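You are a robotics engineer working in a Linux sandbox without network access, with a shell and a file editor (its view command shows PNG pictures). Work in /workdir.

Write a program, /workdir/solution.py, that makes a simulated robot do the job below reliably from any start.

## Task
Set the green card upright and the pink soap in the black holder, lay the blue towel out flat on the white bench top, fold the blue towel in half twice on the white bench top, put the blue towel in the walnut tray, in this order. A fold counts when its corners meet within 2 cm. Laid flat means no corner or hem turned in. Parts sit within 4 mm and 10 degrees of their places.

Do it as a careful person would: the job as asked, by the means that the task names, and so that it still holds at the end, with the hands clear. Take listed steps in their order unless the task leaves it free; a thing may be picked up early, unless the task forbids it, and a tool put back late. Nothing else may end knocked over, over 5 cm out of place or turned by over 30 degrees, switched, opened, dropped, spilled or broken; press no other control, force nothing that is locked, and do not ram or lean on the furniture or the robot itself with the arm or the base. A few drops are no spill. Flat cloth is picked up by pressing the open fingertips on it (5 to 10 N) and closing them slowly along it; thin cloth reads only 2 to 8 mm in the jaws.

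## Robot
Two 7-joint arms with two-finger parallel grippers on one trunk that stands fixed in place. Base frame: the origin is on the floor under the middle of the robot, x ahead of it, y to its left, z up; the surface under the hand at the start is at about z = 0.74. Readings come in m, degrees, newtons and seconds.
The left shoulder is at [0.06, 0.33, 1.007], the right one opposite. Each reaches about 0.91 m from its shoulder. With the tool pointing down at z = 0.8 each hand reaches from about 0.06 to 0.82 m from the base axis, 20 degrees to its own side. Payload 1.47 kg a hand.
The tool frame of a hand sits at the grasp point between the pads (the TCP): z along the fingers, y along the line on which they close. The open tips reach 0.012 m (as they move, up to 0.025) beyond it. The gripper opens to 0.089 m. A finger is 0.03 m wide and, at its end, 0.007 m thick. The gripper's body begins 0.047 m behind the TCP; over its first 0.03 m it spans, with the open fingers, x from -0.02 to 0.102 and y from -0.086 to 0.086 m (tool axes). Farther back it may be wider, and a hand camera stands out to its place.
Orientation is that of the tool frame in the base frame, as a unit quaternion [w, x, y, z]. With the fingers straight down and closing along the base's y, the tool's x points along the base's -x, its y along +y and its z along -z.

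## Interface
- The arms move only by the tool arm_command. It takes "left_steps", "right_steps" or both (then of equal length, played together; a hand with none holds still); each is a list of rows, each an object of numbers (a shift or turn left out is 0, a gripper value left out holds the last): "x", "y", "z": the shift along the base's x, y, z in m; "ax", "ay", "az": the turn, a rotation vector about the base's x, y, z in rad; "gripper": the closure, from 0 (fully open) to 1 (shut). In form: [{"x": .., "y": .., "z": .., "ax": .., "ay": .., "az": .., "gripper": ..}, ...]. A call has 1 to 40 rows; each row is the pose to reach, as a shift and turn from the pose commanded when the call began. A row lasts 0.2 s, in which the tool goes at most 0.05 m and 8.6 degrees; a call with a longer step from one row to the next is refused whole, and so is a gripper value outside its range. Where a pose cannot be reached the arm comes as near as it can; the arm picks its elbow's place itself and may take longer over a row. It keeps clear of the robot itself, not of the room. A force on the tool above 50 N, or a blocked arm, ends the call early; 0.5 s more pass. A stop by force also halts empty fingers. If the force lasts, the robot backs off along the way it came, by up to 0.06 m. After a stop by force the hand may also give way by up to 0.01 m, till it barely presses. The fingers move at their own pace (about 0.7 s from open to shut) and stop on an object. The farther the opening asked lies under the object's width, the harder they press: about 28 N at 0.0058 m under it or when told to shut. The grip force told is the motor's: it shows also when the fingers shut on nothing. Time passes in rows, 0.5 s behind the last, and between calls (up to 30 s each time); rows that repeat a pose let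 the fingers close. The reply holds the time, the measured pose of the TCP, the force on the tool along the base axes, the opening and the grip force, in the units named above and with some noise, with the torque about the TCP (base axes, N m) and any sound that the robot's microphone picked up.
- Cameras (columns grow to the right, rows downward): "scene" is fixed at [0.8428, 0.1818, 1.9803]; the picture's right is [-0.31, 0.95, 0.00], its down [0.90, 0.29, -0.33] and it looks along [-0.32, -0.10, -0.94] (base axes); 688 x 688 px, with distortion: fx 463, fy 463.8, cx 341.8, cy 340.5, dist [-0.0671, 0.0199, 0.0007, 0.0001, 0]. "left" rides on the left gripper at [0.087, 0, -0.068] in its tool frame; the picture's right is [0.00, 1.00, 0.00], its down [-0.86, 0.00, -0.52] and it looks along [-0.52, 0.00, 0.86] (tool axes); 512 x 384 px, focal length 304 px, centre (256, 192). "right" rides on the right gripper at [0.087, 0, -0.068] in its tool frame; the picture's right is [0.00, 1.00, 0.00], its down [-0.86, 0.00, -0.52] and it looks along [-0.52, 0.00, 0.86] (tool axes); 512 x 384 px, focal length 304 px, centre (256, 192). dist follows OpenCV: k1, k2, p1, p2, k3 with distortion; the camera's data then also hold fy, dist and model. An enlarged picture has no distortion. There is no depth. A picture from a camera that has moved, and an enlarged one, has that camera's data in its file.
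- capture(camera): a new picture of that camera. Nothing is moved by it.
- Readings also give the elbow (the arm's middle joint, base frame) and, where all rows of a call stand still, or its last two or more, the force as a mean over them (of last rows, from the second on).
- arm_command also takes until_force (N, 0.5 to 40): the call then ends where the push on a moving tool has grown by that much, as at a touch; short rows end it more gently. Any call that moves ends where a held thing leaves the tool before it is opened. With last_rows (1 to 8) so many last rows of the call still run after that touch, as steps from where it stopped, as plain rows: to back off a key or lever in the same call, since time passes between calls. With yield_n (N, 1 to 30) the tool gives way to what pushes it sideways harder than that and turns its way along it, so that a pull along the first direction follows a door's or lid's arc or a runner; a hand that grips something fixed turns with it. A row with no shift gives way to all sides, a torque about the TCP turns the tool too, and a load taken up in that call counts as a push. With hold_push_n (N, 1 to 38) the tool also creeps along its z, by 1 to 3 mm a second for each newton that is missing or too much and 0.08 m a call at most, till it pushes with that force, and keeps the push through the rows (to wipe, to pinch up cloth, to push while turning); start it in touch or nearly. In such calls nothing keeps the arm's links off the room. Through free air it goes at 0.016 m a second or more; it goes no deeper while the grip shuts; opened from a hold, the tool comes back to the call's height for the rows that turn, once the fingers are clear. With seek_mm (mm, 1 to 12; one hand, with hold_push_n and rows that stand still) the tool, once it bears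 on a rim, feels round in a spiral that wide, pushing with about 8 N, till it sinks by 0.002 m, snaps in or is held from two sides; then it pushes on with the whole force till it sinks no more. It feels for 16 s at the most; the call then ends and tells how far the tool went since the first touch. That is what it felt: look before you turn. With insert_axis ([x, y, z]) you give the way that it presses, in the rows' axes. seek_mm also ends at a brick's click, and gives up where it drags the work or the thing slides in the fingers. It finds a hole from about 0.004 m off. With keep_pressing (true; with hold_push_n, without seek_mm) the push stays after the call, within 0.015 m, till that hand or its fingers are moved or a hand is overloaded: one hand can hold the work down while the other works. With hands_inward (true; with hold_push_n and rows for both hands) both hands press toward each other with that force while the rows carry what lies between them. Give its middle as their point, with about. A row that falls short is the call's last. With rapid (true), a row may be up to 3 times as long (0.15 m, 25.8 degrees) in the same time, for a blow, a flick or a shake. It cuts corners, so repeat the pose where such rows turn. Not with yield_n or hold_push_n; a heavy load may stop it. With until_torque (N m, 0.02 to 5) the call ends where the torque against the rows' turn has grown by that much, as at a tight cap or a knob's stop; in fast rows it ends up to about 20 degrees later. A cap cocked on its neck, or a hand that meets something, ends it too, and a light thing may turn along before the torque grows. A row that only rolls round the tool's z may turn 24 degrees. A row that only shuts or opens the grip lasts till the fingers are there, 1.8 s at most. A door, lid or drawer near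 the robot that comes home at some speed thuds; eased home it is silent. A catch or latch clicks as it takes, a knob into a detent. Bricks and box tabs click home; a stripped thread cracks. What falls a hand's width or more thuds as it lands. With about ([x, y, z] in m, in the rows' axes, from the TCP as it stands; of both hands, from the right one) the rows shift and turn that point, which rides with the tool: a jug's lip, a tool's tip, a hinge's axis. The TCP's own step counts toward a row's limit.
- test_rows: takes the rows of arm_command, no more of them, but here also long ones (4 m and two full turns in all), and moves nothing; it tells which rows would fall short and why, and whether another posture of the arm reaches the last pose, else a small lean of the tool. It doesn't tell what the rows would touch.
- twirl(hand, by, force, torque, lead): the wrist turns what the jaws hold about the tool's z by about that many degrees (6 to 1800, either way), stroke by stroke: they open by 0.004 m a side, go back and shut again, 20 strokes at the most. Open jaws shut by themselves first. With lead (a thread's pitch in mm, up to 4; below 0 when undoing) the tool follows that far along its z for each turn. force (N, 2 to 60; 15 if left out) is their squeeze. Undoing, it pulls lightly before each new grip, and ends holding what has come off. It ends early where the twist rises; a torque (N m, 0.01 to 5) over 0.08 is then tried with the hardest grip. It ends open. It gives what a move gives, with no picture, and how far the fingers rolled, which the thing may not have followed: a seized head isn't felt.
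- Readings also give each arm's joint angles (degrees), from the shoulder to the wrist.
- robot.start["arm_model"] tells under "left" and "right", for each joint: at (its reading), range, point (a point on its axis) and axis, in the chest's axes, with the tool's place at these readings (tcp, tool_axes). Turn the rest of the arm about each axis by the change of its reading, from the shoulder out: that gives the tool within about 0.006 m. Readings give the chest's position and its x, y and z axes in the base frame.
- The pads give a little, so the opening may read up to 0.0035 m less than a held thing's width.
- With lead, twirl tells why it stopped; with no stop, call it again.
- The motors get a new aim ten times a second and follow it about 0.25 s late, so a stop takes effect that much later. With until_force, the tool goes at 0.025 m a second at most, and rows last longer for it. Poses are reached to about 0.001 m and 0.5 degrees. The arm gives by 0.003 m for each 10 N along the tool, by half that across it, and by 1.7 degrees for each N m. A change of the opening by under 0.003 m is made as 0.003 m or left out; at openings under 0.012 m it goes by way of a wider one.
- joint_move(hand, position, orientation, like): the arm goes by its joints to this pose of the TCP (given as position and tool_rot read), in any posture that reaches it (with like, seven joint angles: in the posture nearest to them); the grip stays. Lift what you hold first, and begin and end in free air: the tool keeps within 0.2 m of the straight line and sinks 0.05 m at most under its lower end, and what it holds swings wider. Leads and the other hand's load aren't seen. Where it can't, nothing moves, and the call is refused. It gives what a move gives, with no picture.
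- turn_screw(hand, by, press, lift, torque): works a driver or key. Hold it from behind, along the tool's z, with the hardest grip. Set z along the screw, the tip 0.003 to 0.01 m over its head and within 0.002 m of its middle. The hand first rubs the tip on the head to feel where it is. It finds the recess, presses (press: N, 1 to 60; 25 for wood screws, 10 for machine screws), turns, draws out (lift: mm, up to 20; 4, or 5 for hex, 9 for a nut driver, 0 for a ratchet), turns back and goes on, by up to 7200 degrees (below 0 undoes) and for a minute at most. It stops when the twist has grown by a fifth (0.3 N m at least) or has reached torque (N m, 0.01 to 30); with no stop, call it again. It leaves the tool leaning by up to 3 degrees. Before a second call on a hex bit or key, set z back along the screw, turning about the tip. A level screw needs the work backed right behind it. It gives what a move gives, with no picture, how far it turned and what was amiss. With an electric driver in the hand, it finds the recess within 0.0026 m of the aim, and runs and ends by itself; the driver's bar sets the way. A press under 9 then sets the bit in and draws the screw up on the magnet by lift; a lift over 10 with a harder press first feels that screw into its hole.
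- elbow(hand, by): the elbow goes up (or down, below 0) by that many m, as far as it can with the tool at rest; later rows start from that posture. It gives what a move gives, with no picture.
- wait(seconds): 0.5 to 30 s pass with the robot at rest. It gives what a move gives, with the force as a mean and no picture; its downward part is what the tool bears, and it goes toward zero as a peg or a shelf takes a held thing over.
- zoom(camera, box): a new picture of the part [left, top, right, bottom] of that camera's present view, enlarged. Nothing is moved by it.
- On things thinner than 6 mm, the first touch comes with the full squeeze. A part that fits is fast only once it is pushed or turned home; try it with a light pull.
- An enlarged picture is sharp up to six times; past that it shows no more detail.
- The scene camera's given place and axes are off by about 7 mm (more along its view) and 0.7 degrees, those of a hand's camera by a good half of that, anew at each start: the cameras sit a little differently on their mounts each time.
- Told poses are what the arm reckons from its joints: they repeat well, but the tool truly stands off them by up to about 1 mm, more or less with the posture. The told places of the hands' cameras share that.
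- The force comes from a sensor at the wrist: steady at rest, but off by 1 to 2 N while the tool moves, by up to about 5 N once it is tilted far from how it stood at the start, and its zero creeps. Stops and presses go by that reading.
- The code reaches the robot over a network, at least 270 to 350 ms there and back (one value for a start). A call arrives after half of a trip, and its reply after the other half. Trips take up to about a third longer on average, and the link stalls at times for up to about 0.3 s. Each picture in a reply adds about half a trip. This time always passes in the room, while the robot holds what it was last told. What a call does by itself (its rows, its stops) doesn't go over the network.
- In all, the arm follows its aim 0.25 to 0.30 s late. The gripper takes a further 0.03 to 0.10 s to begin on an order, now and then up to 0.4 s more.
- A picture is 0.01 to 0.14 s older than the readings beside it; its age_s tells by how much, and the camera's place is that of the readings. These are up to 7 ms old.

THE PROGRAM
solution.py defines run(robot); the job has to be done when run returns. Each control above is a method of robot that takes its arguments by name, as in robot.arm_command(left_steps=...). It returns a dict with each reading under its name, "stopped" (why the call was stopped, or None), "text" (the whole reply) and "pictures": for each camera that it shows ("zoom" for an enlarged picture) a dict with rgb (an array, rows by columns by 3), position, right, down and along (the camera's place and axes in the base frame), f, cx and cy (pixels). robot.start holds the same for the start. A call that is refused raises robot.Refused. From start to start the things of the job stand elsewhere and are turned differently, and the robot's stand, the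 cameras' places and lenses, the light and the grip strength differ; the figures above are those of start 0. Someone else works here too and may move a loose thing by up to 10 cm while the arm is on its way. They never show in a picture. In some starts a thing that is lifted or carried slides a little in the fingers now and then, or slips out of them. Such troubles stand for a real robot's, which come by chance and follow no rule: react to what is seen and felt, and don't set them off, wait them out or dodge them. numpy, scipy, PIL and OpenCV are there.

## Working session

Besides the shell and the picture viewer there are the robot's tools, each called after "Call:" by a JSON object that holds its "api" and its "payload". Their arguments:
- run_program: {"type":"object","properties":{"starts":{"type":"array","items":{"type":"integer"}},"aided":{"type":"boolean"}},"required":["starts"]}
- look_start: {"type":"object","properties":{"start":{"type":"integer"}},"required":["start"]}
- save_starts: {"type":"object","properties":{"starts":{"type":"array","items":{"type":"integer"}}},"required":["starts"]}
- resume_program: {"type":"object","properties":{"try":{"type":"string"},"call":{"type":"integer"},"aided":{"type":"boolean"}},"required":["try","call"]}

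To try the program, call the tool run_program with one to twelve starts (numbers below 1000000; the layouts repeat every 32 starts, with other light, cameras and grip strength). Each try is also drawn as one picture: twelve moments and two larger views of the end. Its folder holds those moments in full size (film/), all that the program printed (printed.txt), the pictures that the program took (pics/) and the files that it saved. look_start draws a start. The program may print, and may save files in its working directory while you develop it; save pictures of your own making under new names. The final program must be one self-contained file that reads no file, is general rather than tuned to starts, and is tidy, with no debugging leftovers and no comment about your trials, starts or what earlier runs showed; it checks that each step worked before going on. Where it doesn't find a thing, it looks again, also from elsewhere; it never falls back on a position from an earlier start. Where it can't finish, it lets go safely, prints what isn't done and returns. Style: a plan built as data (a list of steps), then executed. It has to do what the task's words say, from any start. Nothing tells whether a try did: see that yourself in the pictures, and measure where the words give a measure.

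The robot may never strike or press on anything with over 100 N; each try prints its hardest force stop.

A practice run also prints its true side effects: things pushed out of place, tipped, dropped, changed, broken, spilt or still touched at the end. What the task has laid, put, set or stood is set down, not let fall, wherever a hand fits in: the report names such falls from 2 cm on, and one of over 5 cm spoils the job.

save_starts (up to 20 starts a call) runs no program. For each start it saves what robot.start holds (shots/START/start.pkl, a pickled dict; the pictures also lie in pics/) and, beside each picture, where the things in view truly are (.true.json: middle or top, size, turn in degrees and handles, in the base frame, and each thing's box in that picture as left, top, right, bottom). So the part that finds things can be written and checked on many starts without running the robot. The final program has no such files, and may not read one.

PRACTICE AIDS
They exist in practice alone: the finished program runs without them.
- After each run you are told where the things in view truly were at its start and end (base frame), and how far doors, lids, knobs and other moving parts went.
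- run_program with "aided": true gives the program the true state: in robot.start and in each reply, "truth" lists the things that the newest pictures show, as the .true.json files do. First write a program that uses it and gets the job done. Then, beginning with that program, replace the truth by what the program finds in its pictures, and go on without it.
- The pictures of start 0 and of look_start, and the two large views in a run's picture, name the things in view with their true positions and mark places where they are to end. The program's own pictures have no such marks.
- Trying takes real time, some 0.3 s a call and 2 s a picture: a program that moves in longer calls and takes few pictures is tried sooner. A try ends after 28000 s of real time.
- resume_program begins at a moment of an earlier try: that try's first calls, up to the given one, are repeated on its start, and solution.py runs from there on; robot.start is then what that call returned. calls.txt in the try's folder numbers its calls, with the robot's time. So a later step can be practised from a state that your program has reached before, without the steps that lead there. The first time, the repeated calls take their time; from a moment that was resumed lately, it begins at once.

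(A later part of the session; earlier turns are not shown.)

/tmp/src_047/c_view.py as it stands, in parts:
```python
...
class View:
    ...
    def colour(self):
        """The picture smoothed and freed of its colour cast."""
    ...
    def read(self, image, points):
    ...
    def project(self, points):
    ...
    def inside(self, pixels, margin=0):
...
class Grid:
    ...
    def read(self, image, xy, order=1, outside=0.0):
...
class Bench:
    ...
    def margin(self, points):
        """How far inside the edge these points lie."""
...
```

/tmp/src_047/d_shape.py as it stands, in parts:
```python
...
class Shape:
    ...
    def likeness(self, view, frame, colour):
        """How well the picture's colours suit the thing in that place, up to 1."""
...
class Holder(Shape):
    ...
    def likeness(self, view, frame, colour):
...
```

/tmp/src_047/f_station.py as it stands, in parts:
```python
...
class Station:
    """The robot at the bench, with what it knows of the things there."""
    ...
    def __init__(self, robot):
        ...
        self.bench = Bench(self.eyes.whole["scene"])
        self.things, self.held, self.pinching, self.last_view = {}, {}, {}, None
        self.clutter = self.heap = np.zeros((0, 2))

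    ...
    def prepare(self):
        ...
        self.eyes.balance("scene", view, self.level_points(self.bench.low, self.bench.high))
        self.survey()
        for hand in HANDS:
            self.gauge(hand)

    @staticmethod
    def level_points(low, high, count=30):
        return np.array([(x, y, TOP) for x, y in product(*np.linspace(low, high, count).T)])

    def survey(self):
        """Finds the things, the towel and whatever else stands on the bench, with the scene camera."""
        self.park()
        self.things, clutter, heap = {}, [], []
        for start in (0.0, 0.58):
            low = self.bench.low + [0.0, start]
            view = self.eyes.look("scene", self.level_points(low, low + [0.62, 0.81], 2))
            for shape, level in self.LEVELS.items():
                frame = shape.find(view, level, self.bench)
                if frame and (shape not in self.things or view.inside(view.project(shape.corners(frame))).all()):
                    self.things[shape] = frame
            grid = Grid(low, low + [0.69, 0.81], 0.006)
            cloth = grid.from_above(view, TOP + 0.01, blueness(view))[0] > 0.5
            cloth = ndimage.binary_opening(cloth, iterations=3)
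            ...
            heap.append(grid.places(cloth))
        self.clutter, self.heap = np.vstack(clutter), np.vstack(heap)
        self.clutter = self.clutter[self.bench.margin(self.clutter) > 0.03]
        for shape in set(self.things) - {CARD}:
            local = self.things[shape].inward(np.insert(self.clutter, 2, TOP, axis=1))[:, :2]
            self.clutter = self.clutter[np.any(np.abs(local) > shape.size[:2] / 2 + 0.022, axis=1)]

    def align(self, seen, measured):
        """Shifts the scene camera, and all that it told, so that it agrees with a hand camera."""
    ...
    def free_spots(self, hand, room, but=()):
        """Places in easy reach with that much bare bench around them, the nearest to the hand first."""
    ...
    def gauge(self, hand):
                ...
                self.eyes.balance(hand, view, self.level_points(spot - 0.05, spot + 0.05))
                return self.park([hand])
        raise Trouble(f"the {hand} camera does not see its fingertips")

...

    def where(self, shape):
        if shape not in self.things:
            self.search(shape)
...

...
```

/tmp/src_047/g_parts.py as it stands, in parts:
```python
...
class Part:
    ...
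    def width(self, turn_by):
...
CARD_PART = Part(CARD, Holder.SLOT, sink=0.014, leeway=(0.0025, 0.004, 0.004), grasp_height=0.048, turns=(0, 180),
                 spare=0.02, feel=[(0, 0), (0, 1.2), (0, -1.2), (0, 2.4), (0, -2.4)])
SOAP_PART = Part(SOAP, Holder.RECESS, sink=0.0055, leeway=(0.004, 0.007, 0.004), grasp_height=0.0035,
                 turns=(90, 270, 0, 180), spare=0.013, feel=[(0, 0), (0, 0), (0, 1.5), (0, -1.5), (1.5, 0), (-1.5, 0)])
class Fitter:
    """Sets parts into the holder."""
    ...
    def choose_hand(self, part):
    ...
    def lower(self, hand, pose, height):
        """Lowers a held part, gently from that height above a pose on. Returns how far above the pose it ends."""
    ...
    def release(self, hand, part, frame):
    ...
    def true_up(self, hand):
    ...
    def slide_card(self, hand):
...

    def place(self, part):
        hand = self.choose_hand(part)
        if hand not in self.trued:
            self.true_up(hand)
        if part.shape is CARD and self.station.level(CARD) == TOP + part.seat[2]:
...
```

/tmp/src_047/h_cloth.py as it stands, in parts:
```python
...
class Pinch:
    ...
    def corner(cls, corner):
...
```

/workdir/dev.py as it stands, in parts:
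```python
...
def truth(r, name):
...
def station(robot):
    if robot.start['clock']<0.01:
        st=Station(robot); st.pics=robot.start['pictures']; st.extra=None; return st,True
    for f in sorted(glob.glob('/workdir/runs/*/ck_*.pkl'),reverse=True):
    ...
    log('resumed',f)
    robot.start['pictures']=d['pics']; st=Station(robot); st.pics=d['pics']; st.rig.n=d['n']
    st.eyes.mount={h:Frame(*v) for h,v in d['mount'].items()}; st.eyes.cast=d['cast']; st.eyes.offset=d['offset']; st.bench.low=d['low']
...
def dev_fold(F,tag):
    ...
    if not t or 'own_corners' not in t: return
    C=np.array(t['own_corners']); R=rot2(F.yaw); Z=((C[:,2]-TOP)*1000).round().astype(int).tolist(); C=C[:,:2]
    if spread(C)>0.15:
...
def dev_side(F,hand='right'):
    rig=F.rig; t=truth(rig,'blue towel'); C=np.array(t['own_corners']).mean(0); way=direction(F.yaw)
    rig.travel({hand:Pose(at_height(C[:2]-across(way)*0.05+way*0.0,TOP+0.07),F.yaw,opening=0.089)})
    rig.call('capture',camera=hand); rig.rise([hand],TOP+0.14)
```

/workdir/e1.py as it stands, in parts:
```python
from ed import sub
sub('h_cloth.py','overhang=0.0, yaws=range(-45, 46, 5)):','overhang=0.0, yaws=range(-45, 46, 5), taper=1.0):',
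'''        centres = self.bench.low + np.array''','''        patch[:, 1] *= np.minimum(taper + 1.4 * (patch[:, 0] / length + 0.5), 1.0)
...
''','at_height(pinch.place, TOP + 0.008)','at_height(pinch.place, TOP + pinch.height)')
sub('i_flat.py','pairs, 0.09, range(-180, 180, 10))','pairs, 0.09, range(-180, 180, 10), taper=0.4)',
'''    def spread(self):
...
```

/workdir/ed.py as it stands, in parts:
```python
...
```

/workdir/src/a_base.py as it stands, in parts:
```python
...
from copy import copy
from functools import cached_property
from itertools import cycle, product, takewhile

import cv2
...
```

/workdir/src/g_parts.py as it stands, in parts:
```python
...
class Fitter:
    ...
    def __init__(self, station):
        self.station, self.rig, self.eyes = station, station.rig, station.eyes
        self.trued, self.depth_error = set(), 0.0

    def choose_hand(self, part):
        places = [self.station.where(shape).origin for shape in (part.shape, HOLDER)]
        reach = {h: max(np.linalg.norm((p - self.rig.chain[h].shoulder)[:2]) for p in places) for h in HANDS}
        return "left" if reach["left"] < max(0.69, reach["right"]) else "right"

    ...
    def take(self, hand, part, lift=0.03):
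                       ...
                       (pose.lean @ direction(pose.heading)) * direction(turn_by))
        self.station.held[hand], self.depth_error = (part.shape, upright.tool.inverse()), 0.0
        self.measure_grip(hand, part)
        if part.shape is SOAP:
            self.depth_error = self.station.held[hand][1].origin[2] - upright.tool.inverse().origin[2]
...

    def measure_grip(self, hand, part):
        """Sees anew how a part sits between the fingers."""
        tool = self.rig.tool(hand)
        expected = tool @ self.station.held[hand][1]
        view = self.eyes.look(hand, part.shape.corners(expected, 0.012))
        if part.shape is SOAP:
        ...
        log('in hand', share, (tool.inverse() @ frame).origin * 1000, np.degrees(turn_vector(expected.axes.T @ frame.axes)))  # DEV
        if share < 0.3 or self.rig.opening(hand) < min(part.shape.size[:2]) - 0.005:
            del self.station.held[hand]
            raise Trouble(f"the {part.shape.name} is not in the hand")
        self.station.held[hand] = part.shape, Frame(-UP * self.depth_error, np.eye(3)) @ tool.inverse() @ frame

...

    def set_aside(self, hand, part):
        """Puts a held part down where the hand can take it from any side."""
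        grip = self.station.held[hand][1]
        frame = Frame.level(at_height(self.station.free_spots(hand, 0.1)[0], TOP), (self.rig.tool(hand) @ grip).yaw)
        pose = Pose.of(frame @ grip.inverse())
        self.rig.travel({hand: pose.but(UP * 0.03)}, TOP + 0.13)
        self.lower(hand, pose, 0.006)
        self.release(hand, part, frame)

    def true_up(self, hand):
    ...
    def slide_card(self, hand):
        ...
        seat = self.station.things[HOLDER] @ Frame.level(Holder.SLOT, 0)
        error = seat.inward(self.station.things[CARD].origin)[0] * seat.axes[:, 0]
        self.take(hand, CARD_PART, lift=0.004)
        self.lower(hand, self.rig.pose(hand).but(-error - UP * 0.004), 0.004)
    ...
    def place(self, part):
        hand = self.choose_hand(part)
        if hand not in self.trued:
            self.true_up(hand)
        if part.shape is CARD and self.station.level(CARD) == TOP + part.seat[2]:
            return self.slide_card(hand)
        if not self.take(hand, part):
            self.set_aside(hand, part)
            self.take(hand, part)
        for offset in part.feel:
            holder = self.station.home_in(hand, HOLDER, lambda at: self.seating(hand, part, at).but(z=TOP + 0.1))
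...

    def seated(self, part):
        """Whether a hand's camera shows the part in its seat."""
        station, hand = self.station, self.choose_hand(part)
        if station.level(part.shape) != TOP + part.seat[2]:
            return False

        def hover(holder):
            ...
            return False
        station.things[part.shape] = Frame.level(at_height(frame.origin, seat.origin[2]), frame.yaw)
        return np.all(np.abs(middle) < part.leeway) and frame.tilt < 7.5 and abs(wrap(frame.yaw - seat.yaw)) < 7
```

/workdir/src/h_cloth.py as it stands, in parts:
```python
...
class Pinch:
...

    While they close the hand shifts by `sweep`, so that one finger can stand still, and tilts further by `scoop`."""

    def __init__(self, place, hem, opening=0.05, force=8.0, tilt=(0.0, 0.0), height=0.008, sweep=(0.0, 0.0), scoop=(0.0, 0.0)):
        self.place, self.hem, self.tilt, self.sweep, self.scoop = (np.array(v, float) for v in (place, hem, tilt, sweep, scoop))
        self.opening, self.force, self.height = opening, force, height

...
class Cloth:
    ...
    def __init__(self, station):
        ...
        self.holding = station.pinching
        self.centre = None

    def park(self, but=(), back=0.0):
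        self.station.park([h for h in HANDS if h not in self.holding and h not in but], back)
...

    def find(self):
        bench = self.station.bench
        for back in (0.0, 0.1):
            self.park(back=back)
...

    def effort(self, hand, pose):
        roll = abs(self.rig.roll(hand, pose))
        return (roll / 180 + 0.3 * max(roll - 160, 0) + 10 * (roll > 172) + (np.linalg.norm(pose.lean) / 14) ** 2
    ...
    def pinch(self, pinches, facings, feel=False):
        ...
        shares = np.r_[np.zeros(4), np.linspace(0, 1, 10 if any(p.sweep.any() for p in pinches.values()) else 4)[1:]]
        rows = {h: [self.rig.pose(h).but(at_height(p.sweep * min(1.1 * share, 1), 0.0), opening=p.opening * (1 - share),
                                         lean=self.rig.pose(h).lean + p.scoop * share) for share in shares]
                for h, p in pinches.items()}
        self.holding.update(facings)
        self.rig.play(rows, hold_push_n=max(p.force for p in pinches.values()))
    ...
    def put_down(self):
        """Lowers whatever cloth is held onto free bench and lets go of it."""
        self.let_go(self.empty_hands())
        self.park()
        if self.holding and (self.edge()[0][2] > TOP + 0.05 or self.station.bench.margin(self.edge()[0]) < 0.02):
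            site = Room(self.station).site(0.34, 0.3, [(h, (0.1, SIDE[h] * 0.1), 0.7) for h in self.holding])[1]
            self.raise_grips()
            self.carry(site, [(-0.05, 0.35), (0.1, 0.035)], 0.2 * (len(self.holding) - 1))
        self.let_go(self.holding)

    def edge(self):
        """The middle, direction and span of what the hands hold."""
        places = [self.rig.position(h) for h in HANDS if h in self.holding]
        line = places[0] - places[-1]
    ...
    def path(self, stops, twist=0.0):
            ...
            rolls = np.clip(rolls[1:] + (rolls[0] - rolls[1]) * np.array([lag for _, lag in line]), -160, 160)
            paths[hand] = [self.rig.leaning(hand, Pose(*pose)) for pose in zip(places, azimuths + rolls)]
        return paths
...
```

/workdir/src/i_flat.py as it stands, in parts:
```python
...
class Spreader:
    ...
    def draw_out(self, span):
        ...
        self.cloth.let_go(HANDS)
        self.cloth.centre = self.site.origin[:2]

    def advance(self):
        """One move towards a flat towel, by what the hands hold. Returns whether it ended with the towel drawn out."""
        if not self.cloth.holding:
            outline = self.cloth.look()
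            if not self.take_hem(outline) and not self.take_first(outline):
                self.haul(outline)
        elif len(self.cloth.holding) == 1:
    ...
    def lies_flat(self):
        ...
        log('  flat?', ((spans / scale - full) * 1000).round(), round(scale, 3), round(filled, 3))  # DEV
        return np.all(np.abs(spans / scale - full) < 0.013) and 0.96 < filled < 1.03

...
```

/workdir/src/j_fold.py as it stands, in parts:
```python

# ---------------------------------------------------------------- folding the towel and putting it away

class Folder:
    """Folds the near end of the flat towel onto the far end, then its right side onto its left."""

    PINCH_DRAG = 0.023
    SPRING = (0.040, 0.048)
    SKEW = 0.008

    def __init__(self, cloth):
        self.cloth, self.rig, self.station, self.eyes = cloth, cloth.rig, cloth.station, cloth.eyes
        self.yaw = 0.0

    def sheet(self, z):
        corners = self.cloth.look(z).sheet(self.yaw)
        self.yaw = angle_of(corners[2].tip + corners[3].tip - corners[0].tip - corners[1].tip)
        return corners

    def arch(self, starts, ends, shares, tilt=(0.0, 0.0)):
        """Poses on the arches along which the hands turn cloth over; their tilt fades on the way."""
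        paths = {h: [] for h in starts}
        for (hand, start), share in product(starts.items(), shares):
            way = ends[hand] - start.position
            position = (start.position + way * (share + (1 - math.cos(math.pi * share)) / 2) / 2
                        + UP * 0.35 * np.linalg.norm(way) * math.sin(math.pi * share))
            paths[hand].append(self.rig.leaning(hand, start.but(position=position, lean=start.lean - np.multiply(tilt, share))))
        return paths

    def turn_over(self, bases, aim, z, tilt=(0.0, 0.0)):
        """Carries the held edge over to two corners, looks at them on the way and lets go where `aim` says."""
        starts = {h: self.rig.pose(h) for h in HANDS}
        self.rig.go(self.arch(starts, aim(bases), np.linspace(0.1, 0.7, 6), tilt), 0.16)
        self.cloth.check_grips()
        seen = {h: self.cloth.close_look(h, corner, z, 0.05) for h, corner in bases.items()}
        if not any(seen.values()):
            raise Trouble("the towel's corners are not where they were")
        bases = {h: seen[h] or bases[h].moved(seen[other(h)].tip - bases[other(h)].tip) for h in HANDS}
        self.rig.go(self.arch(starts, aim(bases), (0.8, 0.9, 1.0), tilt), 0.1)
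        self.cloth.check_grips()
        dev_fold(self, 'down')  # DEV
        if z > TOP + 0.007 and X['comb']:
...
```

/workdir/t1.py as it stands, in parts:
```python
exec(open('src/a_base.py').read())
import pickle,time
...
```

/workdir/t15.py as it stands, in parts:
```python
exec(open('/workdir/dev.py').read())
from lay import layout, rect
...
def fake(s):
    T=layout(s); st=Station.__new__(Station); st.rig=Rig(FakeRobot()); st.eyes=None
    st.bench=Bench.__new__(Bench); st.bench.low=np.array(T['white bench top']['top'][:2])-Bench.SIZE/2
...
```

```bash
cd /workdir; python3 - <<'E'
from ed import sub
open('src/j_fold.py','w').write('''

# ---------------------------------------------------------------- folding the towel and putting it away

class Folder:
    """Folds the near end of the flat towel onto the far end, then its right side onto its left, and puts it in the tray."""

    DRAG = 0.01               # how far a fold draws the lower layers towards the crease
    SPRING = (0.040, 0.063)   # how far an edge springs forward when it is let go, in the first and the second fold
    SKEW = 0.008              # the upper half is laid to the right by part of what the second crease takes up
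    TILT = 14.0               # with this tilt one fingertip is on the bench and the other on the pile
    BITE = 0.08

    def __init__(self, cloth):
        self.cloth, self.rig, self.station, self.eyes = cloth, cloth.rig, cloth.station, cloth.eyes

    def arch(self, starts, ends, shares, tilt=(0.0, 0.0)):
        """Poses on the arches along which the hands turn cloth over; their tilt fades on the way."""
        paths = {h: [] for h in starts}
        for (hand, start), share in product(starts.items(), shares):
            way = ends[hand] - start.position
            position = (start.position + way * (share + (1 - math.cos(math.pi * share)) / 2) / 2
                        + UP * 0.35 * np.linalg.norm(way) * math.sin(math.pi * share))
            paths[hand].append(self.cloth.passable(hand, start.but(position=position, lean=start.lean - np.multiply(tilt, share))))
        return paths

    def turn_over(self, bases, aim, z, tilt=(0.0, 0.0)):
        """Carries the held edge over to two corners, looks at them on the way and lets go where `aim` says."""
        starts = {h: self.rig.pose(h) for h in HANDS}
        self.rig.go(self.arch(starts, aim(bases), np.linspace(0.1, 0.7, 6), tilt), 0.16)
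        self.cloth.check_grips()
        seen = {h: self.cloth.close_look(h, corner, z, 0.05) for h, corner in bases.items()}
        if not any(seen.values()):
            raise Trouble("the towel's corners are not where they were")
        bases = {h: seen[h] or bases[h].moved(seen[other(h)].tip - bases[other(h)].tip) for h in HANDS}
        self.rig.go(self.arch(starts, aim(bases), (0.8, 0.9, 1.0), tilt), 0.1)
        self.cloth.check_grips()
        show(self.rig, 'over lean %s' % [self.rig.pose(h).lean.round().tolist() for h in HANDS])  # DEV
        self.cloth.let_go(HANDS)
        dev_after(self, bases)  # DEV

    def first_fold(self):
        near_left, near_right, far_right, far_left = self.cloth.sheet(TOP + 0.005)[1]
        hem, way = unit(near_right.tip - near_left.tip), direction(self.cloth.yaw)
        self.cloth.take_corners({"left": near_left, "right": near_right}, {"left": hem, "right": -hem})
        span = self.cloth.edge()[2]
        crease = [(near.tip + far.tip) / 2 for near, far in ((near_left, far_left), (near_right, far_right))]
        pull = max(0.0, min(max(far_left.tip[0], far_right.tip[0]) - 0.6, self.station.bench.margin(crease).min() - 0.05,
                            min(self.rig.position(h)[0] for h in HANDS) - 0.21))
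        self.rig.go({h: [self.rig.pose(h).but(at_height(-way * pull * share, 0.0), z=TOP + 0.025) for share in (0.1, 1.0)]
                     for h in HANDS}, 0.15)

        def aim(bases):
            side = unit(bases["left"].tip - bases["right"].tip)
            centre = (bases["left"].tip + bases["right"].tip) / 2 + self.SPRING[0] * across(side) + self.SKEW * side
            side = direction(angle_of(side) + math.degrees(self.SKEW / 0.2))
            return {h: at_height(centre + SIDE[h] * span / 2 * side, TOP + 0.017) for h in HANDS}

        shift = -way * (pull + self.DRAG)
        self.cloth.centre = self.cloth.centre + shift + way * LENGTH / 4
        self.turn_over({"left": far_left.moved(shift), "right": far_right.moved(shift)}, aim, TOP + 0.005)

    def side_pinches(self, near, far, lean):
        """The two grips on the right side of the once folded towel; the near hand leans away from the far one."""
        hem = unit(near.tip - far.tip)
        inward = across(-hem)
        how = dict(height=0.017, sweep=0.021 * inward)
        return [Pinch(near.tip - 0.028 * hem + 0.017 * inward, -hem, tilt=self.TILT * inward - lean * hem, **how),
                Pinch(far.tip + 0.022 * hem + 0.017 * inward, hem, tilt=self.TILT * inward, **how)]

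    def share_out(self, near, far, way):
        """For the second fold: the near and the far hand, how far the near one leans, and which way round each is."""
        options = []
        for hands, lean in product((HANDS, HANDS[::-1]), range(0, 37, 6)):
            pinches = dict(zip(hands, self.side_pinches(near, far, lean)))
            costs, facings = zip(*(self.cloth.approach(h, pinch) for h, pinch in pinches.items()))
            starts = {h: self.cloth.pose_for(h, pinches[h], facing) for h, facing in zip(hands, facings)}
            paths = self.arch(starts, {h: start.position + at_height(0.21 * way, 0.04) for h, start in starts.items()},
                              (0.0, 0.5, 1.0), self.TILT * way)
            stages = [dict(zip(hands, poses)) for poses in zip(*paths.values())]
            stages.append({h: self.rig.leaning(h, start.but(z=TOP + 0.13)) for h, start in starts.items()})
            cost = (sum(costs) + sum(self.cloth.effort(h, path[-1]) for h, path in paths.items())
                    + 600 * max(0.035 - min(self.rig.gap(stage, False) for stage in stages), 0)
                    + 40 * max(-min(self.rig.gap(stage) for stage in stages), 0))
            options.append((cost, hands, lean, dict(zip(hands, facings))))
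        log('  second fold', min(options, key=lambda option: option[0]))  # DEV
        return min(options, key=lambda option: option[0])[1:]

    def second_fold(self):
        near_left, near_right, far_right, far_left = self.cloth.sheet(TOP + 0.01)[1]
        way = across(direction(self.cloth.yaw))
        (near, far), lean, facings = self.share_out(near_right, far_right, way)
        self.cloth.hover(dict(zip((near, far), self.side_pinches(near_right, far_right, lean))), facings)
        closer = [self.cloth.close_look(h, corner, TOP + 0.008) for h, corner in ((near, near_right), (far, far_right))]
        if not closer[1]:
            raise Trouble("a corner of the towel is not where it was")
        closer[0] = closer[0] or near_right.moved(closer[1].tip - far_right.tip)
        self.cloth.pinch(dict(zip((near, far), self.side_pinches(*closer, lean))), facings)
        span = self.cloth.edge()[2]

        def aim(bases):
            hem = unit(bases[near].tip - bases[far].tip)
            place = bases[far].tip + 0.012 * hem + self.SPRING[1] * across(hem)
            return {far: at_height(place, TOP + 0.06), near: at_height(place + span * hem - 0.005 * across(hem), TOP + 0.06)}

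        shift = way * self.DRAG / 2
        self.cloth.centre = self.cloth.centre + shift + way * WIDTH / 4
        self.turn_over({near: near_left.moved(shift), far: far_left.moved(shift)}, aim, TOP + 0.01, self.TILT * way)

    def measures(self, z):
        """The lengths of the folded towel's near, right, far and left side, and how well it fills them."""
        outline, corners = self.cloth.sheet(z)
        tips = np.array([corner.tip for corner in corners])
        sides, filled = np.linalg.norm(tips - np.roll(tips, -1, 0), axis=1), outline.area / cv2.contourArea(tips.astype(np.float32))
        log('  sides', (sides * 1000).round(1), 'filled %.3f yaw %.0f' % (filled, self.cloth.yaw), tips.mean(0).round(3))  # DEV
        dev_measure(self, tips)  # DEV
        return sides, filled

    def folded_once(self):
        sides, filled = self.measures(TOP + 0.01)
        return np.all(np.abs(sides - (0.295, 0.217, 0.301, 0.217)) < 0.018) and 0.95 < filled < 1.06

    def folded_twice(self):
        sides, filled = self.measures(TOP + 0.015)
        return np.all(np.abs(sides - (0.14, 0.217, 0.143, 0.217)) < 0.02) and 0.94 < filled < 1.08

    def crease_pinch(self, towel, half_width):
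        """The grip on the middle of the second crease: one finger holds the pile down while the other pushes the crease up."""
        along, inward = towel.axes[:2, :2].T
        return Pinch(towel.origin[:2] + (self.BITE / 2 - 0.008 - half_width) * inward, -along, self.BITE, 10.0,
                     self.TILT * inward, 0.015, (self.BITE - 0.02) / 2 * inward)

    def take_crease(self, hand):
        """Pinches all layers of the folded towel at its second crease. Returns where the towel lies."""
        tips = np.array([corner.tip for corner in self.cloth.sheet(TOP + 0.015)[1]])
        towel = Frame.level(at_height(tips.mean(0), TOP), angle_of(tips[2] - tips[1]))
        half_width = -towel.inward(at_height(tips[1], TOP))[1]
        pinch = self.crease_pinch(towel, half_width)
        facing = self.cloth.approach(hand, pinch)[1]
        self.cloth.hover({hand: pinch}, {hand: facing})
        outline = Outline(self.eyes.look(hand), (tips[1] + tips[2]) / 2, 0.08, TOP + 0.015)
        edge = towel.inward(np.insert(outline.border[outline.known], 2, TOP, axis=1)) + (0.0, half_width, 0.0)
        edge = edge[(np.abs(edge[:, 0]) < 0.04) & (np.abs(edge[:, 1]) < 0.025), 1]
        if len(edge) < 8:
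            raise Trouble("the towel's crease is not where it was")
        towel.origin += np.median(edge) * towel.axes[:, 1]
        self.cloth.pinch({hand: self.crease_pinch(towel, half_width)}, {hand: facing})
        if self.rig.opening(hand) < 0.012:
            self.spread_crease(hand, towel)
            raise Trouble("the fingers hold only some of the layers")
        return towel

    def spread_crease(self, hand, towel):
        """Lets go of the crease the way it was taken."""
        pose, travel = self.rig.pose(hand), self.BITE - 0.02
        self.rig.play({hand: [pose.but(-towel.axes[:, 1] * share * travel / 2, opening=0.02 + share * travel)
                              for share in (0.25, 0.5, 0.75, 1.0)]})
        self.cloth.let_go([hand], self.BITE)

    def put_away(self):
        """Lays the folded towel in the tray, crease first; the fingers lean so that the hanging layers do not shift."""
        hand = "right"
        towel = self.take_crease(hand)
        start = self.rig.pose(hand)
        grip = towel.inward(at_height(start.position, TOP))

        def towards(frame, *stops):
            return [self.rig.leaning(hand, Pose(frame.outward(grip + (0.0, y, z)), start.heading + frame.yaw - towel.yaw,
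                                                frame.axes[:2, 1] * lean), frame.axes[:2, 0]) for y, z, lean in stops]

        def bed():
            tray = self.station.where(TRAY)
            return Frame.level(tray.origin, towel.yaw + wrap(tray.yaw - towel.yaw, 180))

        self.rig.go({hand: towards(towel, (-0.02, 0.075, -10)) + towards(bed(), (0.15, 0.075, -38))}, 0.12)
        self.cloth.check_grips()
        self.station.look_again(TRAY)
        self.rig.go({hand: towards(bed(), (0.15, 0.075, -38), (0.04, 0.075, -38), (0.0, 0.045, -35), (-0.015, 0.022, -10))}, 0.08)
        self.cloth.check_grips()
        self.cloth.centre, self.cloth.yaw = bed().origin[:2], bed().yaw
        self.spread_crease(hand, bed())

    def in_tray(self):
        self.station.look_again(TRAY)
        border = np.insert(self.cloth.look(TOP + 0.02).border, 2, TOP, axis=1)
        over = (np.abs(self.station.where(TRAY).inward(border)) - TRAY.size / 2)[:, :2].max()
        log('  over the rim', round(over * 1000, 1))  # DEV
        return over < -0.004 and self.folded_twice()
''')
open('src/k_plan.py','w').write('''

# ---------------------------------------------------------------- the plan

class Step(NamedTuple):
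    words: str
    act: Callable
    check: Callable
    tries: int
    builds_on_last: bool = False
    lasts: Callable = None


def plan(fitter, spreader, folder):
    return [Step("get ready", fitter.station.prepare, fitter.station.ready, 3),
            Step("set the green card upright in the black holder", partial(fitter.place, CARD_PART),
                 partial(fitter.seated, CARD_PART), 5, lasts=partial(fitter.in_holder, CARD_PART)),
            Step("set the pink soap in the black holder", partial(fitter.place, SOAP_PART),
                 partial(fitter.seated, SOAP_PART), 5, lasts=partial(fitter.in_holder, SOAP_PART)),
            Step("lay the blue towel out flat", spreader.spread, spreader.lies_flat, 12),
            Step("fold the blue towel in half", folder.first_fold, folder.folded_once, 7, builds_on_last=True),
            Step("fold the blue towel in half again", folder.second_fold, folder.folded_twice, 6, builds_on_last=True),
            Step("put the blue towel in the walnut tray", folder.put_away, folder.in_tray, 6, builds_on_last=True)]


def attempt(action):
    """What an action returns, or None where it went wrong."""
    try:
        return action()
    except Exception as trouble:
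        log('TROUBLE', trouble if isinstance(trouble, Trouble) else traceback.format_exc())  # DEV
        print("trouble:", trouble)
        return None


def execute(steps, station, cloth):
    """Works through the steps, going back as far as a failure has undone them. Returns those that are left."""
    index, tries = 0, [0] * len(steps)
    index = dev_begin(station, cloth)  # DEV
    while index < len(steps) and tries[index] < steps[index].tries:
        step = steps[index]
        tries[index] += 1
        dev_step(station, cloth, index, step)  # DEV
        attempt(step.act)
        attempt(cloth.put_down)
        attempt(station.survey)
        if attempt(step.check):
            index += 1
        else:
            log('FAILED', step.words)  # DEV
            while steps[index].builds_on_last and not attempt(steps[index - 1].check):
                index -= 1
        index = next((i for i, done in enumerate(steps[:index]) if done.lasts and not attempt(done.lasts)), index)
    return steps[index:]


def run(robot):
    station = Station(robot)
    station = dev_station(robot)  # DEV
    fitter, cloth = Fitter(station), Cloth(station)
    left = execute(plan(fitter, Spreader(cloth), Folder(cloth)), station, cloth)
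    for action in (fitter.put_back, cloth.put_down, station.park):
        attempt(action)
    dev_end(station, cloth, left)  # DEV
    for step in left:
        print("not done:", step.words)
''')
sub('a_base.py','from functools import cached_property\nfrom itertools import cycle, product, takewhile\n','from functools import cached_property, partial\nfrom itertools import cycle, product, takewhile\nfrom typing import Callable, NamedTuple\n')
sub('h_cloth.py','''    While they close the hand shifts by `sweep`, so that one finger can stand still, and tilts further by `scoop`."""

    def __init__(self, place, hem, opening=0.05, force=8.0, tilt=(0.0, 0.0), height=0.008, sweep=(0.0, 0.0), scoop=(0.0, 0.0)):
        self.place, self.hem, self.tilt, self.sweep, self.scoop = (np.array(v, float) for v in (place, hem, tilt, sweep, scoop))
''','''    The hand shifts by `sweep` while they close, so that one finger can stand still."""

    def __init__(self, place, hem, opening=0.05, force=8.0, tilt=(0.0, 0.0), height=0.008, sweep=(0.0, 0.0)):
        self.place, self.hem, self.tilt, self.sweep = (np.array(v, float) for v in (place, hem, tilt, sweep))
''','''        rows = {h: [self.rig.pose(h).but(at_height(p.sweep * min(1.1 * share, 1), 0.0), opening=p.opening * (1 - share),
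                                         lean=self.rig.pose(h).lean + p.scoop * share) for share in shares]
                for h, p in pinches.items()}
''','''        rows = {h: [self.rig.pose(h).but(at_height(p.sweep * min(1.1 * share, 1), 0.0), opening=p.opening * (1 - share))
                    for share in shares] for h, p in pinches.items()}
''','''        self.centre = None

    def park''','''        self.centre, self.yaw = None, 0.0

    def park''','''    def find(self):
        bench = self.station.bench
''','''    def sheet(self, z):
        """The silhouette of the flat or folded towel, and its corners."""
        outline = self.look(z)
        corners = outline.sheet(self.yaw)
        self.yaw = wrap(angle_of(corners[2].tip + corners[3].tip - corners[0].tip - corners[1].tip), 180)
        return outline, corners

    def find(self):
        bench = self.station.bench
''','''    def effort(self, hand, pose):
''','''    def passable(self, hand, pose):
        """The pose, leaning as the arm needs it and raised over what stands on the bench."""
        obstacles = self.station.obstacles()
        for lift in np.arange(0.0, 0.06, 0.004):
            raised = self.rig.leaning(hand, pose.but(UP * lift))
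            if raised.clearance(obstacles, 0.05) > 0.008:
                break
        if lift: log('  raised', hand, lift)  # DEV
        return raised

    def effort(self, hand, pose):
''','''[self.rig.leaning(hand, Pose(*pose)) for pose in zip(places, azimuths + rolls)]''','''[self.passable(hand, Pose(*pose)) for pose in zip(places, azimuths + rolls)]''',
'''        self.let_go(self.empty_hands())
        self.park()
        if self.holding and (self.edge()[0][2] > TOP + 0.05 or self.station.bench.margin(self.edge()[0]) < 0.02):
            site = Room(self.station).site(0.34, 0.3, [(h, (0.1, SIDE[h] * 0.1), 0.7) for h in self.holding])[1]
            self.raise_grips()
            self.carry(site, [(-0.05, 0.35), (0.1, 0.035)], 0.2 * (len(self.holding) - 1))
        self.let_go(self.holding)
''','''        self.let_go(self.empty_hands())
        try:
            if self.holding and (self.edge()[0][2] > TOP + 0.05 or self.station.bench.margin(self.edge()[0]) < 0.02):
                self.park()
                site = Room(self.station).site(0.34, 0.3, [(h, (0.1, SIDE[h] * 0.1), 0.7) for h in self.holding])[1]
                self.raise_grips()
                self.centre = site.origin[:2]
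                self.carry(site, [(-0.05, 0.35), (0.1, 0.035)], 0.2 * (len(self.holding) - 1))
        finally:
            self.let_go(self.holding)
''')
sub('i_flat.py','''        self.cloth.centre = self.site.origin[:2]

    def advance''','''        self.cloth.centre, self.cloth.yaw = self.site.origin[:2], wrap(self.site.yaw, 180)

    def advance''','''        outline = self.cloth.look()
        tips = np.array([corner.tip for corner in outline.sheet(self.site.yaw)])
''','''        outline, corners = self.cloth.sheet(TOP + 0.005)
        tips = np.array([corner.tip for corner in corners])
''','''        return np.all(np.abs(spans / scale - full) < 0.013) and 0.96 < filled < 1.03''','''        dev_measure(self, tips)  # DEV
        return np.all(np.abs(spans / scale - full) < 0.013) and 0.96 < filled < 1.04''')
sub('f_station.py','''        self.things, self.held, self.pinching, self.last_view = {}, {}, {}, None
''','''        self.things, self.held, self.pinching, self.gauged = {}, {}, {}, set()
        self.last_view = self.sighted = None
''','''        self.survey()
        for hand in HANDS:
            self.gauge(hand)
''','''        self.survey()
        for hand in sorted(set(HANDS) - self.gauged):
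            self.gauge(hand)

    def ready(self):
        return len(self.gauged) == len(HANDS)
''','''        self.things, clutter, heap = {}, [], []
''','''        found, clutter, heap = {}, [], []
''','''            for shape, level in self.LEVELS.items():
                frame = shape.find(view, level, self.bench)
                if frame and (shape not in self.things or view.inside(view.project(shape.corners(frame))).all()):
                    self.things[shape] = frame
''','''            for shape in set(self.LEVELS) - {load for load, _ in self.held.values()}:
                frame = shape.find(view, self.level(shape), self.bench)
                if frame and (shape not in found or view.inside(view.project(shape.corners(frame))).all()):
                    found[shape] = frame
''','''        self.clutter, self.heap = np.vstack(clutter), np.vstack(heap)
''','''        log('  survey', {s.name[-4:]: (f.origin[:2] * 1000).round().astype(int).tolist() for s, f in found.items()})  # DEV
        self.things.update(found)
        self.clutter, self.heap = np.vstack(clutter), np.vstack(heap)
        if self.sighted and HOLDER in found:
            self.align(found[HOLDER], self.sighted)
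        self.sighted = None
''','''        for shape in set(self.things) - {CARD}:
''','''        for shape in set(self.things) - {CARD}:
''','''                return self.park([hand])
''','''                self.gauged.add(hand)
                return self.park([hand])
''','''    def where(self, shape):
''','''    def look_again(self, shape):
        """Follows a thing that may have been moved."""
        last = self.where(shape)
        view = self.eyes.look("scene", shape.corners(last, 0.11))
        self.things[shape] = shape.find(view, self.level(shape), self.bench, last) or last
        log('  again', shape.name, ((self.things[shape].origin - last.origin) * 1000).round(), self.things[shape] is last)  # DEV

    def where(self, shape):
''','''            self.things[shape] = frame
            swing''','''            self.things[shape] = frame
            self.sighted = frame if shape is HOLDER else None
            swing''')
sub('g_parts.py','''        self.trued, self.depth_error = set(), 0.0
''','''        self.trued, self.depth_error = set(), 0.0
        self.taken_from, self.off_middle = None, 0.0
''','''    def choose_hand(self, part):
''','''    def choose_hand(self, part):
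        if self.station.held:
            return next(iter(self.station.held))
''','''        self.station.held[hand], self.depth_error = (part.shape, upright.tool.inverse()), 0.0
''','''        self.station.held[hand], self.depth_error = (part.shape, upright.tool.inverse()), 0.0
        self.taken_from = part, frame
''','''            del self.station.held[hand]
            raise Trouble(f"the {part.shape.name} is not in the hand")
''','''            raise Trouble(f"the {part.shape.name} does not sit well in the hand")
''','''        tool = self.rig.tool(hand)
        expected = tool @ self.station.held[hand][1]
''','''        if self.rig.opening(hand) < min(part.shape.size[:2]) - 0.005:
            self.lose(hand, part)
        tool = self.rig.tool(hand)
        expected = tool @ self.station.held[hand][1]
''','''        if share < 0.3 or self.rig.opening(hand) < min(part.shape.size[:2]) - 0.005:
''','''        if part.shape.likeness(view, frame, part.shape.colour(view)) < 0.15 and part.shape is CARD:
            self.lose(hand, part)
        if share < 0.3:
''','''    def measure_grip(self, hand, part):
''','''    def lose(self, hand, part):
        """Opens the empty fingers and takes them up."""
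        del self.station.held[hand]
        self.station.things.pop(part.shape, None)
        self.rig.grip({hand: part.width(0) + part.spare})
        self.rig.rise([hand], TOP + 0.11)
        raise Trouble(f"the {part.shape.name} is not in the hand")

    def measure_grip(self, hand, part):
''','''    def set_aside(self, hand, part):
        """Puts a held part down where the hand can take it from any side."""
        grip = self.station.held[hand][1]
        frame = Frame.level(at_height(self.station.free_spots(hand, 0.1)[0], TOP), (self.rig.tool(hand) @ grip).yaw)
        pose = Pose.of(frame @ grip.inverse())
        self.rig.travel({hand: pose.but(UP * 0.03)}, TOP + 0.13)
        self.lower(hand, pose, 0.006)
        self.release(hand, part, frame)
''','''    def set_down(self, hand, part, frame):
        pose = Pose.of(frame @ self.station.held[hand][1].inverse())
        self.rig.travel({hand: pose.but(UP * 0.03)}, TOP + 0.13)
        self.lower(hand, pose, part.sink + 0.001)
        self.release(hand, part, frame)

    def set_aside(self, hand, part):
        """Puts a held part down where the hand can take it from any side."""
        yaw = (self.rig.tool(hand) @ self.station.held[hand][1]).yaw
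        self.set_down(hand, part, Frame.level(at_height(self.station.free_spots(hand, 0.1)[0], TOP), yaw))

    def put_back(self):
        """Returns a part that is still in a hand to where it was taken."""
        for hand in list(self.station.held):
            self.set_down(hand, *self.taken_from)
''','''        error = seat.inward(self.station.things[CARD].origin)[0] * seat.axes[:, 0]
''','''        error, self.off_middle = self.off_middle * seat.axes[:, 0], 0.0
''','''        if hand not in self.trued:
            self.true_up(hand)
        if part.shape is CARD and self.station.level(CARD) == TOP + part.seat[2]:
            return self.slide_card(hand)
        if not self.take(hand, part):
            self.set_aside(hand, part)
            self.take(hand, part)
''','''        if hand not in self.station.held:
            if hand not in self.trued:
                self.true_up(hand)
            if part.shape is CARD and self.in_holder(part):
                return self.slide_card(hand)
            if not self.take(hand, part):
                self.set_aside(hand, part)
                self.take(hand, part)
''','''    def seated(self, part):
        """Whether a hand's camera shows the part in its seat."""
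        station, hand = self.station, self.choose_hand(part)
        if station.level(part.shape) != TOP + part.seat[2]:
            return False
''','''    def in_holder(self, part):
        return not self.station.held and self.station.level(part.shape) == TOP + part.seat[2]

    def seated(self, part):
        """Whether a hand's camera shows the part in its seat."""
        station, hand = self.station, self.choose_hand(part)
        if not self.in_holder(part):
            return False
''','''        station.things[part.shape] = Frame.level(at_height(frame.origin, seat.origin[2]), frame.yaw)
''','''        station.things[part.shape] = Frame.level(at_height(frame.origin, seat.origin[2]), frame.yaw)
        self.off_middle = middle[0]
''')
E
grep -n "in_holder" src/*.py
```

```text
src/g_parts.py:181:            if part.shape is CARD and self.in_holder(part):
src/g_parts.py:196:    def in_holder(self, part):
src/g_parts.py:202:        if not self.in_holder(part):
src/k_plan.py:17:                 partial(fitter.seated, CARD_PART), 5, lasts=partial(fitter.in_holder, CARD_PART)),
src/k_plan.py:19:                 partial(fitter.seated, SOAP_PART), 5, lasts=partial(fitter.in_holder, SOAP_PART)),
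```

```bash
cd /workdir; python3 - <<'E'
from ed import sub
sub('g_parts.py','''        return not self.station.held and self.station.level''','''        return self.station.level''',
'''        if part.shape.likeness(view, frame, part.shape.colour(view)) < 0.15 and part.shape is CARD:
''','''        if not np.any(part.shape.colour(view) > 0.5):
''','''    def place(self, part):
''','''    def place(self, part):
        if any(load is not part.shape for load, _ in self.station.held.values()):
            self.put_back()
''')
sub('k_plan.py','''    station = dev_station(robot)  # DEV
''','')
sub('/workdir/dev.py',"st=Station(robot); st.pics=robot.start['pictures']","st=_Station(robot); st.pics=robot.start['pictures']","st=Station(robot); st.pics=d['pics']","st=_Station(robot); st.gauged=set(HANDS); st.pics=d['pics']",
"R=rot2(F.yaw)","R=rot2(F.cloth.yaw)","way=direction(F.yaw)","way=direction(F.cloth.yaw)","TOP+0.07),F.yaw","TOP+0.07),F.cloth.yaw")
sub('/workdir/t15.py','Station.__new__(Station)','_Station.__new__(_Station)')
open('dev.py','a').write('''
_Station=Station
def Station(robot): return station(robot)[0]
BEGIN=None
def dev_begin(st,c):
    e=st.extra
    if isinstance(e,dict): c.centre,c.yaw=e['centre'],e['yaw']
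    return BEGIN if BEGIN is not None else e['index'] if isinstance(e,dict) else 0
def dev_step(st,c,index,step):
    checkpoint(st,'STEP %d %s'%(index,step.words[:34]),dict(index=index,centre=c.centre,yaw=c.yaw))
def dev_dump(F,tag,view,**k):
    d={a:getattr(view,a) for a in ('rgb','position','axes','focal','centre','dist','size','clear','cast')}
    pickle.dump(dict(view=d,truth=truth(F.rig,'blue towel'),yaw=F.cloth.yaw,**k),open(f'd_{F.rig.n:03d}_{tag}.pkl','wb'))
def dev_after(F,bases):
    if not truth(F.rig,'blue towel'): return
    for h,b in bases.items():
        dev_dump(F,h,F.eyes.look(h,F.station.level_points(b.tip-0.07,b.tip+0.07,2)),base=b.tip,edges=b.edges)
def dev_measure(F,tips):
    t=truth(F.rig,'blue towel')
    if not t: return
    if t['lies_open']>0.7: return log('  TRUE open',t['lies_open'],'top',t['top_z'])
    dev_fold(F,'TRUE')
    dev_dump(F,'scene',F.station.eyes.look('scene',F.station.level_points(tips.min(0)-0.02,tips.max(0)+0.02,2)),tips=tips)
def dev_end(st,c,left):
    log(f'[{st.rig.state["clock"]:.0f} rt{time.time()-T0:.0f}] END',[s.words for s in left])
''')
E
cat > build.py <<'E'
import glob,re
s=''.join(open(f).read() for f in sorted(glob.glob('/workdir/src/*.py')))
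s=''.join(l for l in s.splitlines(True) if not l.rstrip().endswith('# DEV'))
open('/workdir/final.py','w').write(s); compile(s,'final','exec'); print(len(s.splitlines()),'lines')
E
python3 build.py; python3 -m pyflakes final.py 2>&1 | head
cat > solution.py <<'E'
exec(open('/workdir/dev.py').read())
BEGIN=4
E
cat > t20.py <<'E'
exec(open('/workdir/t15.py').read().split("if __name__")[0])
for s in range(32):
    st=fake(s); c=Cloth(st); S=Spreader(c); S.choose_site(); F=Folder(c); site=S.site; way=site.axes[:2,0]
    crease=site.outward([(0,0.147,0),(0,-0.147,0)]); far=site.outward([(0.22,0.147,0),(0.22,-0.147,0)]); nr=site.outward([(-0.2,0.127,0),(-0.2,-0.127,0)])
    pull=max(0,min(far[:,0].max()-0.6,st.bench.margin(crease).min()-0.05,nr[:,0].min()-0.21))+0.01
    T=Frame(site.origin-site.axes[:,0]*pull,site.axes)
    K=lambda p,e: Corner(T.outward((*p,0))[:2],[T.axes[:2,:2]@x for x in e])
    L=[]
    def log(*a): L.append(a)
    F.share_out(K((0.005,-0.15),[(1,0),(0,1)]),K((0.22,-0.15),[(-1,0),(0,1)]),T.axes[:2,1])
    o=L[-1][1]; raised=max([l[2] for l in L if l[0]=='  raised'],default=0)
    def log(*a): pass
    tw=T@Frame.level((0.112,0.075,0),0); p=F.crease_pinch(tw,0.072); cost,facing=c.approach('right',p); start=c.pose_for('right',p,facing)
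    tray=st.things[TRAY]; bed=Frame.level(tray.origin,tw.yaw+wrap(tray.yaw-tw.yaw,180)); ch=st.rig.chain['right']; out=[]
    for fr,y,z,l in [(tw,0,0,14),(tw,-0.02,0.075,-10),(bed,0.15,0.075,-38),(bed,0.04,0.075,-38),(bed,0,0.045,-35),(bed,-0.015,0.022,-10)]:
        P=st.rig.leaning('right',Pose(fr.outward((0,y-0.01,z)),start.heading+fr.yaw-tw.yaw,fr.axes[:2,1]*l),fr.axes[:2,0]); q=ch.solve(P.tcp,P.axes)
        out.append('%3.0f%s%s'%(P.lean@fr.axes[:2,0],'!' if ch.overreach(P.position,P.lean)>0 else '','?' if q is None else '/%d'%np.degrees(q[5])))
    print(s,'site',site.origin[:2].round(2),round(site.yaw),'pull %.2f'%pull,'f2 %.1f'%o[0],o[1][0][0],o[2],'raised %.3f'%raised,'| pinch %.1f'%cost,facing,'tray',tray.origin[:2].round(2),round(bed.yaw),*out)
E
python3 t20.py; python3 -c "
import pickle;print(pickle.load(open('/workdir/shots/0/start.pkl','rb'))['arm_model']['right']['range'])"
```

```text
1970 lines
python3.13: No module named pyflakes
0 site [ 0.62 -0.  ] 0 pull 0.20 f2 6.7 l 0 raised 0.000 | pinch 1.2 180 tray [ 0.62 -0.42] 18   0/33   0/65   0/54   0/47   0/41   0/38
1 site [0.56 0.02] 0 pull 0.16 f2 6.5 l 0 raised 0.000 | pinch 1.2 180 tray [ 0.49 -0.34] -23   0/32   0/65  -0/85  -0/74   0/65  -0/37
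2 site [ 0.51 -0.05] 0 pull 0.11 f2 6.6 l 0 raised 0.000 | pinch 1.2 180 tray [ 0.43 -0.38] -2   0/29   0/59  -0/67  -0/59  -0/50  -0/28
3 site [0.51 0.01] 0 pull 0.11 f2 6.5 l 0 raised 0.000 | pinch 1.2 180 tray [ 0.51 -0.35] 14   0/31   0/64  -0/61  -0/53   0/45  -0/30
4 site [ 0.51 -0.05] 0 pull 0.11 f2 6.6 l 0 raised 0.000 | pinch 1.2 180 tray [ 0.44 -0.4 ] -10   0/29   0/59  -0/70  -0/62  -0/52   0/31
5 site [0.55 0.03] 0 pull 0.15 f2 6.4 l 0 raised 0.000 | pinch 1.2 180 tray [ 0.53 -0.33] 20   0/32   0/66  -0/59  -0/51   0/43  -0/31
6 site [0.57 0.19] -10 pull 0.15 f2 6.3 r 0 raised 0.000 | pinch 1.3 180 tray [ 0.48 -0.13] -11   2/48  54/71   4/100  -0/85   0/74  -0/43
7 site [0.57 0.29] -10 pull 0.15 f2 10.5 r 0 raised 0.000 | pinch 14.9 180 tray [ 0.51 -0.02] -6  47!?  55!?  43/91   3/98  -0/86  -0/51
8 site [ 0.59 -0.06] -10 pull 0.17 f2 33.1 l 6 raised 0.020 | pinch 1.2 180 tray [ 0.47 -0.37] 16   0/29   0/63  -0/59  -0/50  -0/42   0/27
9 site [0.59 0.28] -10 pull 0.17 f2 24.2 r 6 raised 0.020 | pinch 8.3 180 tray [ 0.53 -0.  ] -8  47!?  55!?  55!/93  11/95   0/91  -0/53
10 site [0.51 0.19] 0 pull 0.11 f2 5.9 r 0 raised 0.000 | pinch 1.3 180 tray [ 0.48 -0.13] 3   0/47  23/67   0/89   0/77  -0/67   0/39
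11 site [ 0.62 -0.12] 0 pull 0.20 f2 13.4 l 0 raised 0.000 | pinch 1.1 180 tray [ 0.58 -0.47] 2   0/31   0/56   0/62   0/54   0/47   0/37
12 site [ 0.54 -0.1 ] 5 pull 0.13 f2 26.6 l 0 raised 0.020 | pinch 1.1 180 tray [ 0.55 -0.41] 14   0/31  -0/54  -0/57  -0/49   0/42  -0/32
13 site [ 0.57 -0.  ] 0 pull 0.17 f2 6.5 l 0 raised 0.000 | pinch 1.2 180 tray [ 0.64 -0.44] 4   0/31   0/63   0/67   0/59   0/52  -0/44
14 site [ 0.63 -0.02] 0 pull 0.21 f2 15.9 l 0 raised 0.020 | pinch 1.2 180 tray [ 0.68 -0.33] -13   0/33   0/63  15/83  -0/87  -0/77   0/53
15 site [ 0.51 -0.08] 0 pull 0.11 f2 6.5 l 0 raised 0.000 | pinch 1.2 180 tray [ 0.52 -0.44] 14   0/29   0/56  -0/54  -0/46   0/38  -0/30
16 site [ 0.62 -0.  ] 0 pull 0.20 f2 6.7 l 0 raised 0.000 | pinch 1.2 180 tray [ 0.63 -0.35] 13   0/33   0/65   0/65   0/57   0/50  -0/41
17 site [ 0.58 -0.1 ] 5 pull 0.17 f2 16.0 l 12 raised 0.000 | pinch 1.1 180 tray [ 0.62 -0.43] 18   0/31  -0/54   0/54   0/47   0/41   0/38
18 site [0.55 0.07] 0 pull 0.15 f2 5.8 r 6 raised 0.000 | pinch 1.2 180 tray [ 0.51 -0.29] 27   0/35   0/71  -0/58  -0/49   0/42   0/29
19 site [ 0.52 -0.08] 5 pull 0.11 f2 8.7 l 0 raised 0.004 | pinch 1.1 180 tray [ 0.5  -0.46] 25   0/31  -0/56  -0/46  -0/36   0/29   0/25
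20 site [ 0.63 -0.04] 0 pull 0.21 f2 6.6 l 0 raised 0.000 | pinch 1.2 180 tray [ 0.64 -0.37] 16   0/32   0/61  -0/61  -0/54  -0/48   0/41
21 site [0.59 0.12] 0 pull 0.19 f2 5.8 r 6 raised 0.000 | pinch 1.3 180 tray [ 0.57 -0.24] 13   0/39   3/76   0/73   0/64   0/56  -0/39
22 site [ 0.51 -0.04] 0 pull 0.11 f2 6.6 l 0 raised 0.000 | pinch 1.2 180 tray [ 0.5  -0.42] 28   0/30   0/60   0/47   0/37  -0/30   0/25
23 site [ 0.62 -0.04] 0 pull 0.20 f2 15.0 l 12 raised 0.020 | pinch 1.2 180 tray [ 0.61 -0.34] -5   0/32   0/61  -0/81  -0/71   0/62   0/43
24 site [0.64 0.02] -5 pull 0.23 f2 11.3 r 12 raised 0.016 | pinch 1.2 180 tray [ 0.6  -0.28] 9  -0/32   0/69  -0/74  -0/65   0/57  -0/41
25 site [0.55 0.03] 0 pull 0.15 f2 6.4 l 0 raised 0.000 | pinch 1.2 180 tray [ 0.56 -0.33] 15   0/32   0/66   0/63   0/55   0/47   0/35
26 site [0.54 0.08] 0 pull 0.14 f2 5.7 r 6 raised 0.000 | pinch 1.2 180 tray [ 0.42 -0.25] 1   0/35   0/73   0/76   0/67   0/58   0/32
27 site [ 0.57 -0.23] 0 pull 0.17 f2 181.5 l 0 raised 0.000 | pinch 1.1 180 tray [ 0.61 -0.56] -2   0/29   0/48  -0/61  -0/54  -0/48  -0/42
28 site [0.51 0.14] 0 pull 0.11 f2 5.8 r 6 raised 0.000 | pinch 1.3 180 tray [ 0.5  -0.19] -1   0/41   8/73  -0/86  -0/75  -0/65  -0/39
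29 site [ 0.65 -0.35] 15 pull 0.19 f2 653.9 l 0 raised 0.000 | pinch 1.1 180 tray [ 0.56 -0.78] 5  -0/42   0/42   0/38   0/33  -0/31   0/47
30 site [ 0.67 -0.07] 0 pull 0.20 f2 9.5 l 0 raised 0.000 | pinch 1.2 180 tray [ 0.69 -0.53] 24   0/37   0/64   0/42   0/38   0/34   0/47
31 site [0.51 0.29] 0 pull 0.11 f2 7.9 r 0 raised 0.000 | pinch 2.8 180 tray [ 0.48 -0.05] 7  35/34  55!?   3/97  -0/83  -0/73   0/44
[[-175.0, 175.0], [-116.0, 118.0], [-175.0, 175.0], [-3.0, 181.0], [-175.0, 175.0], [-95.0, 178.0], [-175.0, 175.0]]
```

```bash
cd /workdir; cat > t21.py <<'E'
exec(open('/workdir/t15.py').read().split("if __name__")[0])
ims=[]
for s in map(int,sys.argv[1:]):
    st=fake(s); S=Spreader(Cloth(st)); S.choose_site()
    im,P=canvas(st,330); cv2.polylines(im,[P(rect(S.site.origin,(LENGTH,WIDTH),S.site.yaw))],True,(255,120,0),1)
    for sy,col in((0.33,(0,160,0)),(-0.33,(0,0,255))):
        for r in (0.66,0.82): cv2.circle(im,tuple(P([0.06,sy]).tolist()),int(r*330),col,1)
    cv2.putText(im,f'{s} low {st.bench.low.round(2)}',(2,16),0,0.55,(0,0,0),1); ims.append(im)
ims+=[ims[0]*0]*(-len(ims)%4); cv2.imwrite('v/a.png',np.vstack([np.hstack(ims[i:i+4]) for i in range(0,len(ims),4)]))
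E
python3 t21.py 27 29 30 11 7 9 8 12 14 17 23 24
```

```text
(no output)
```

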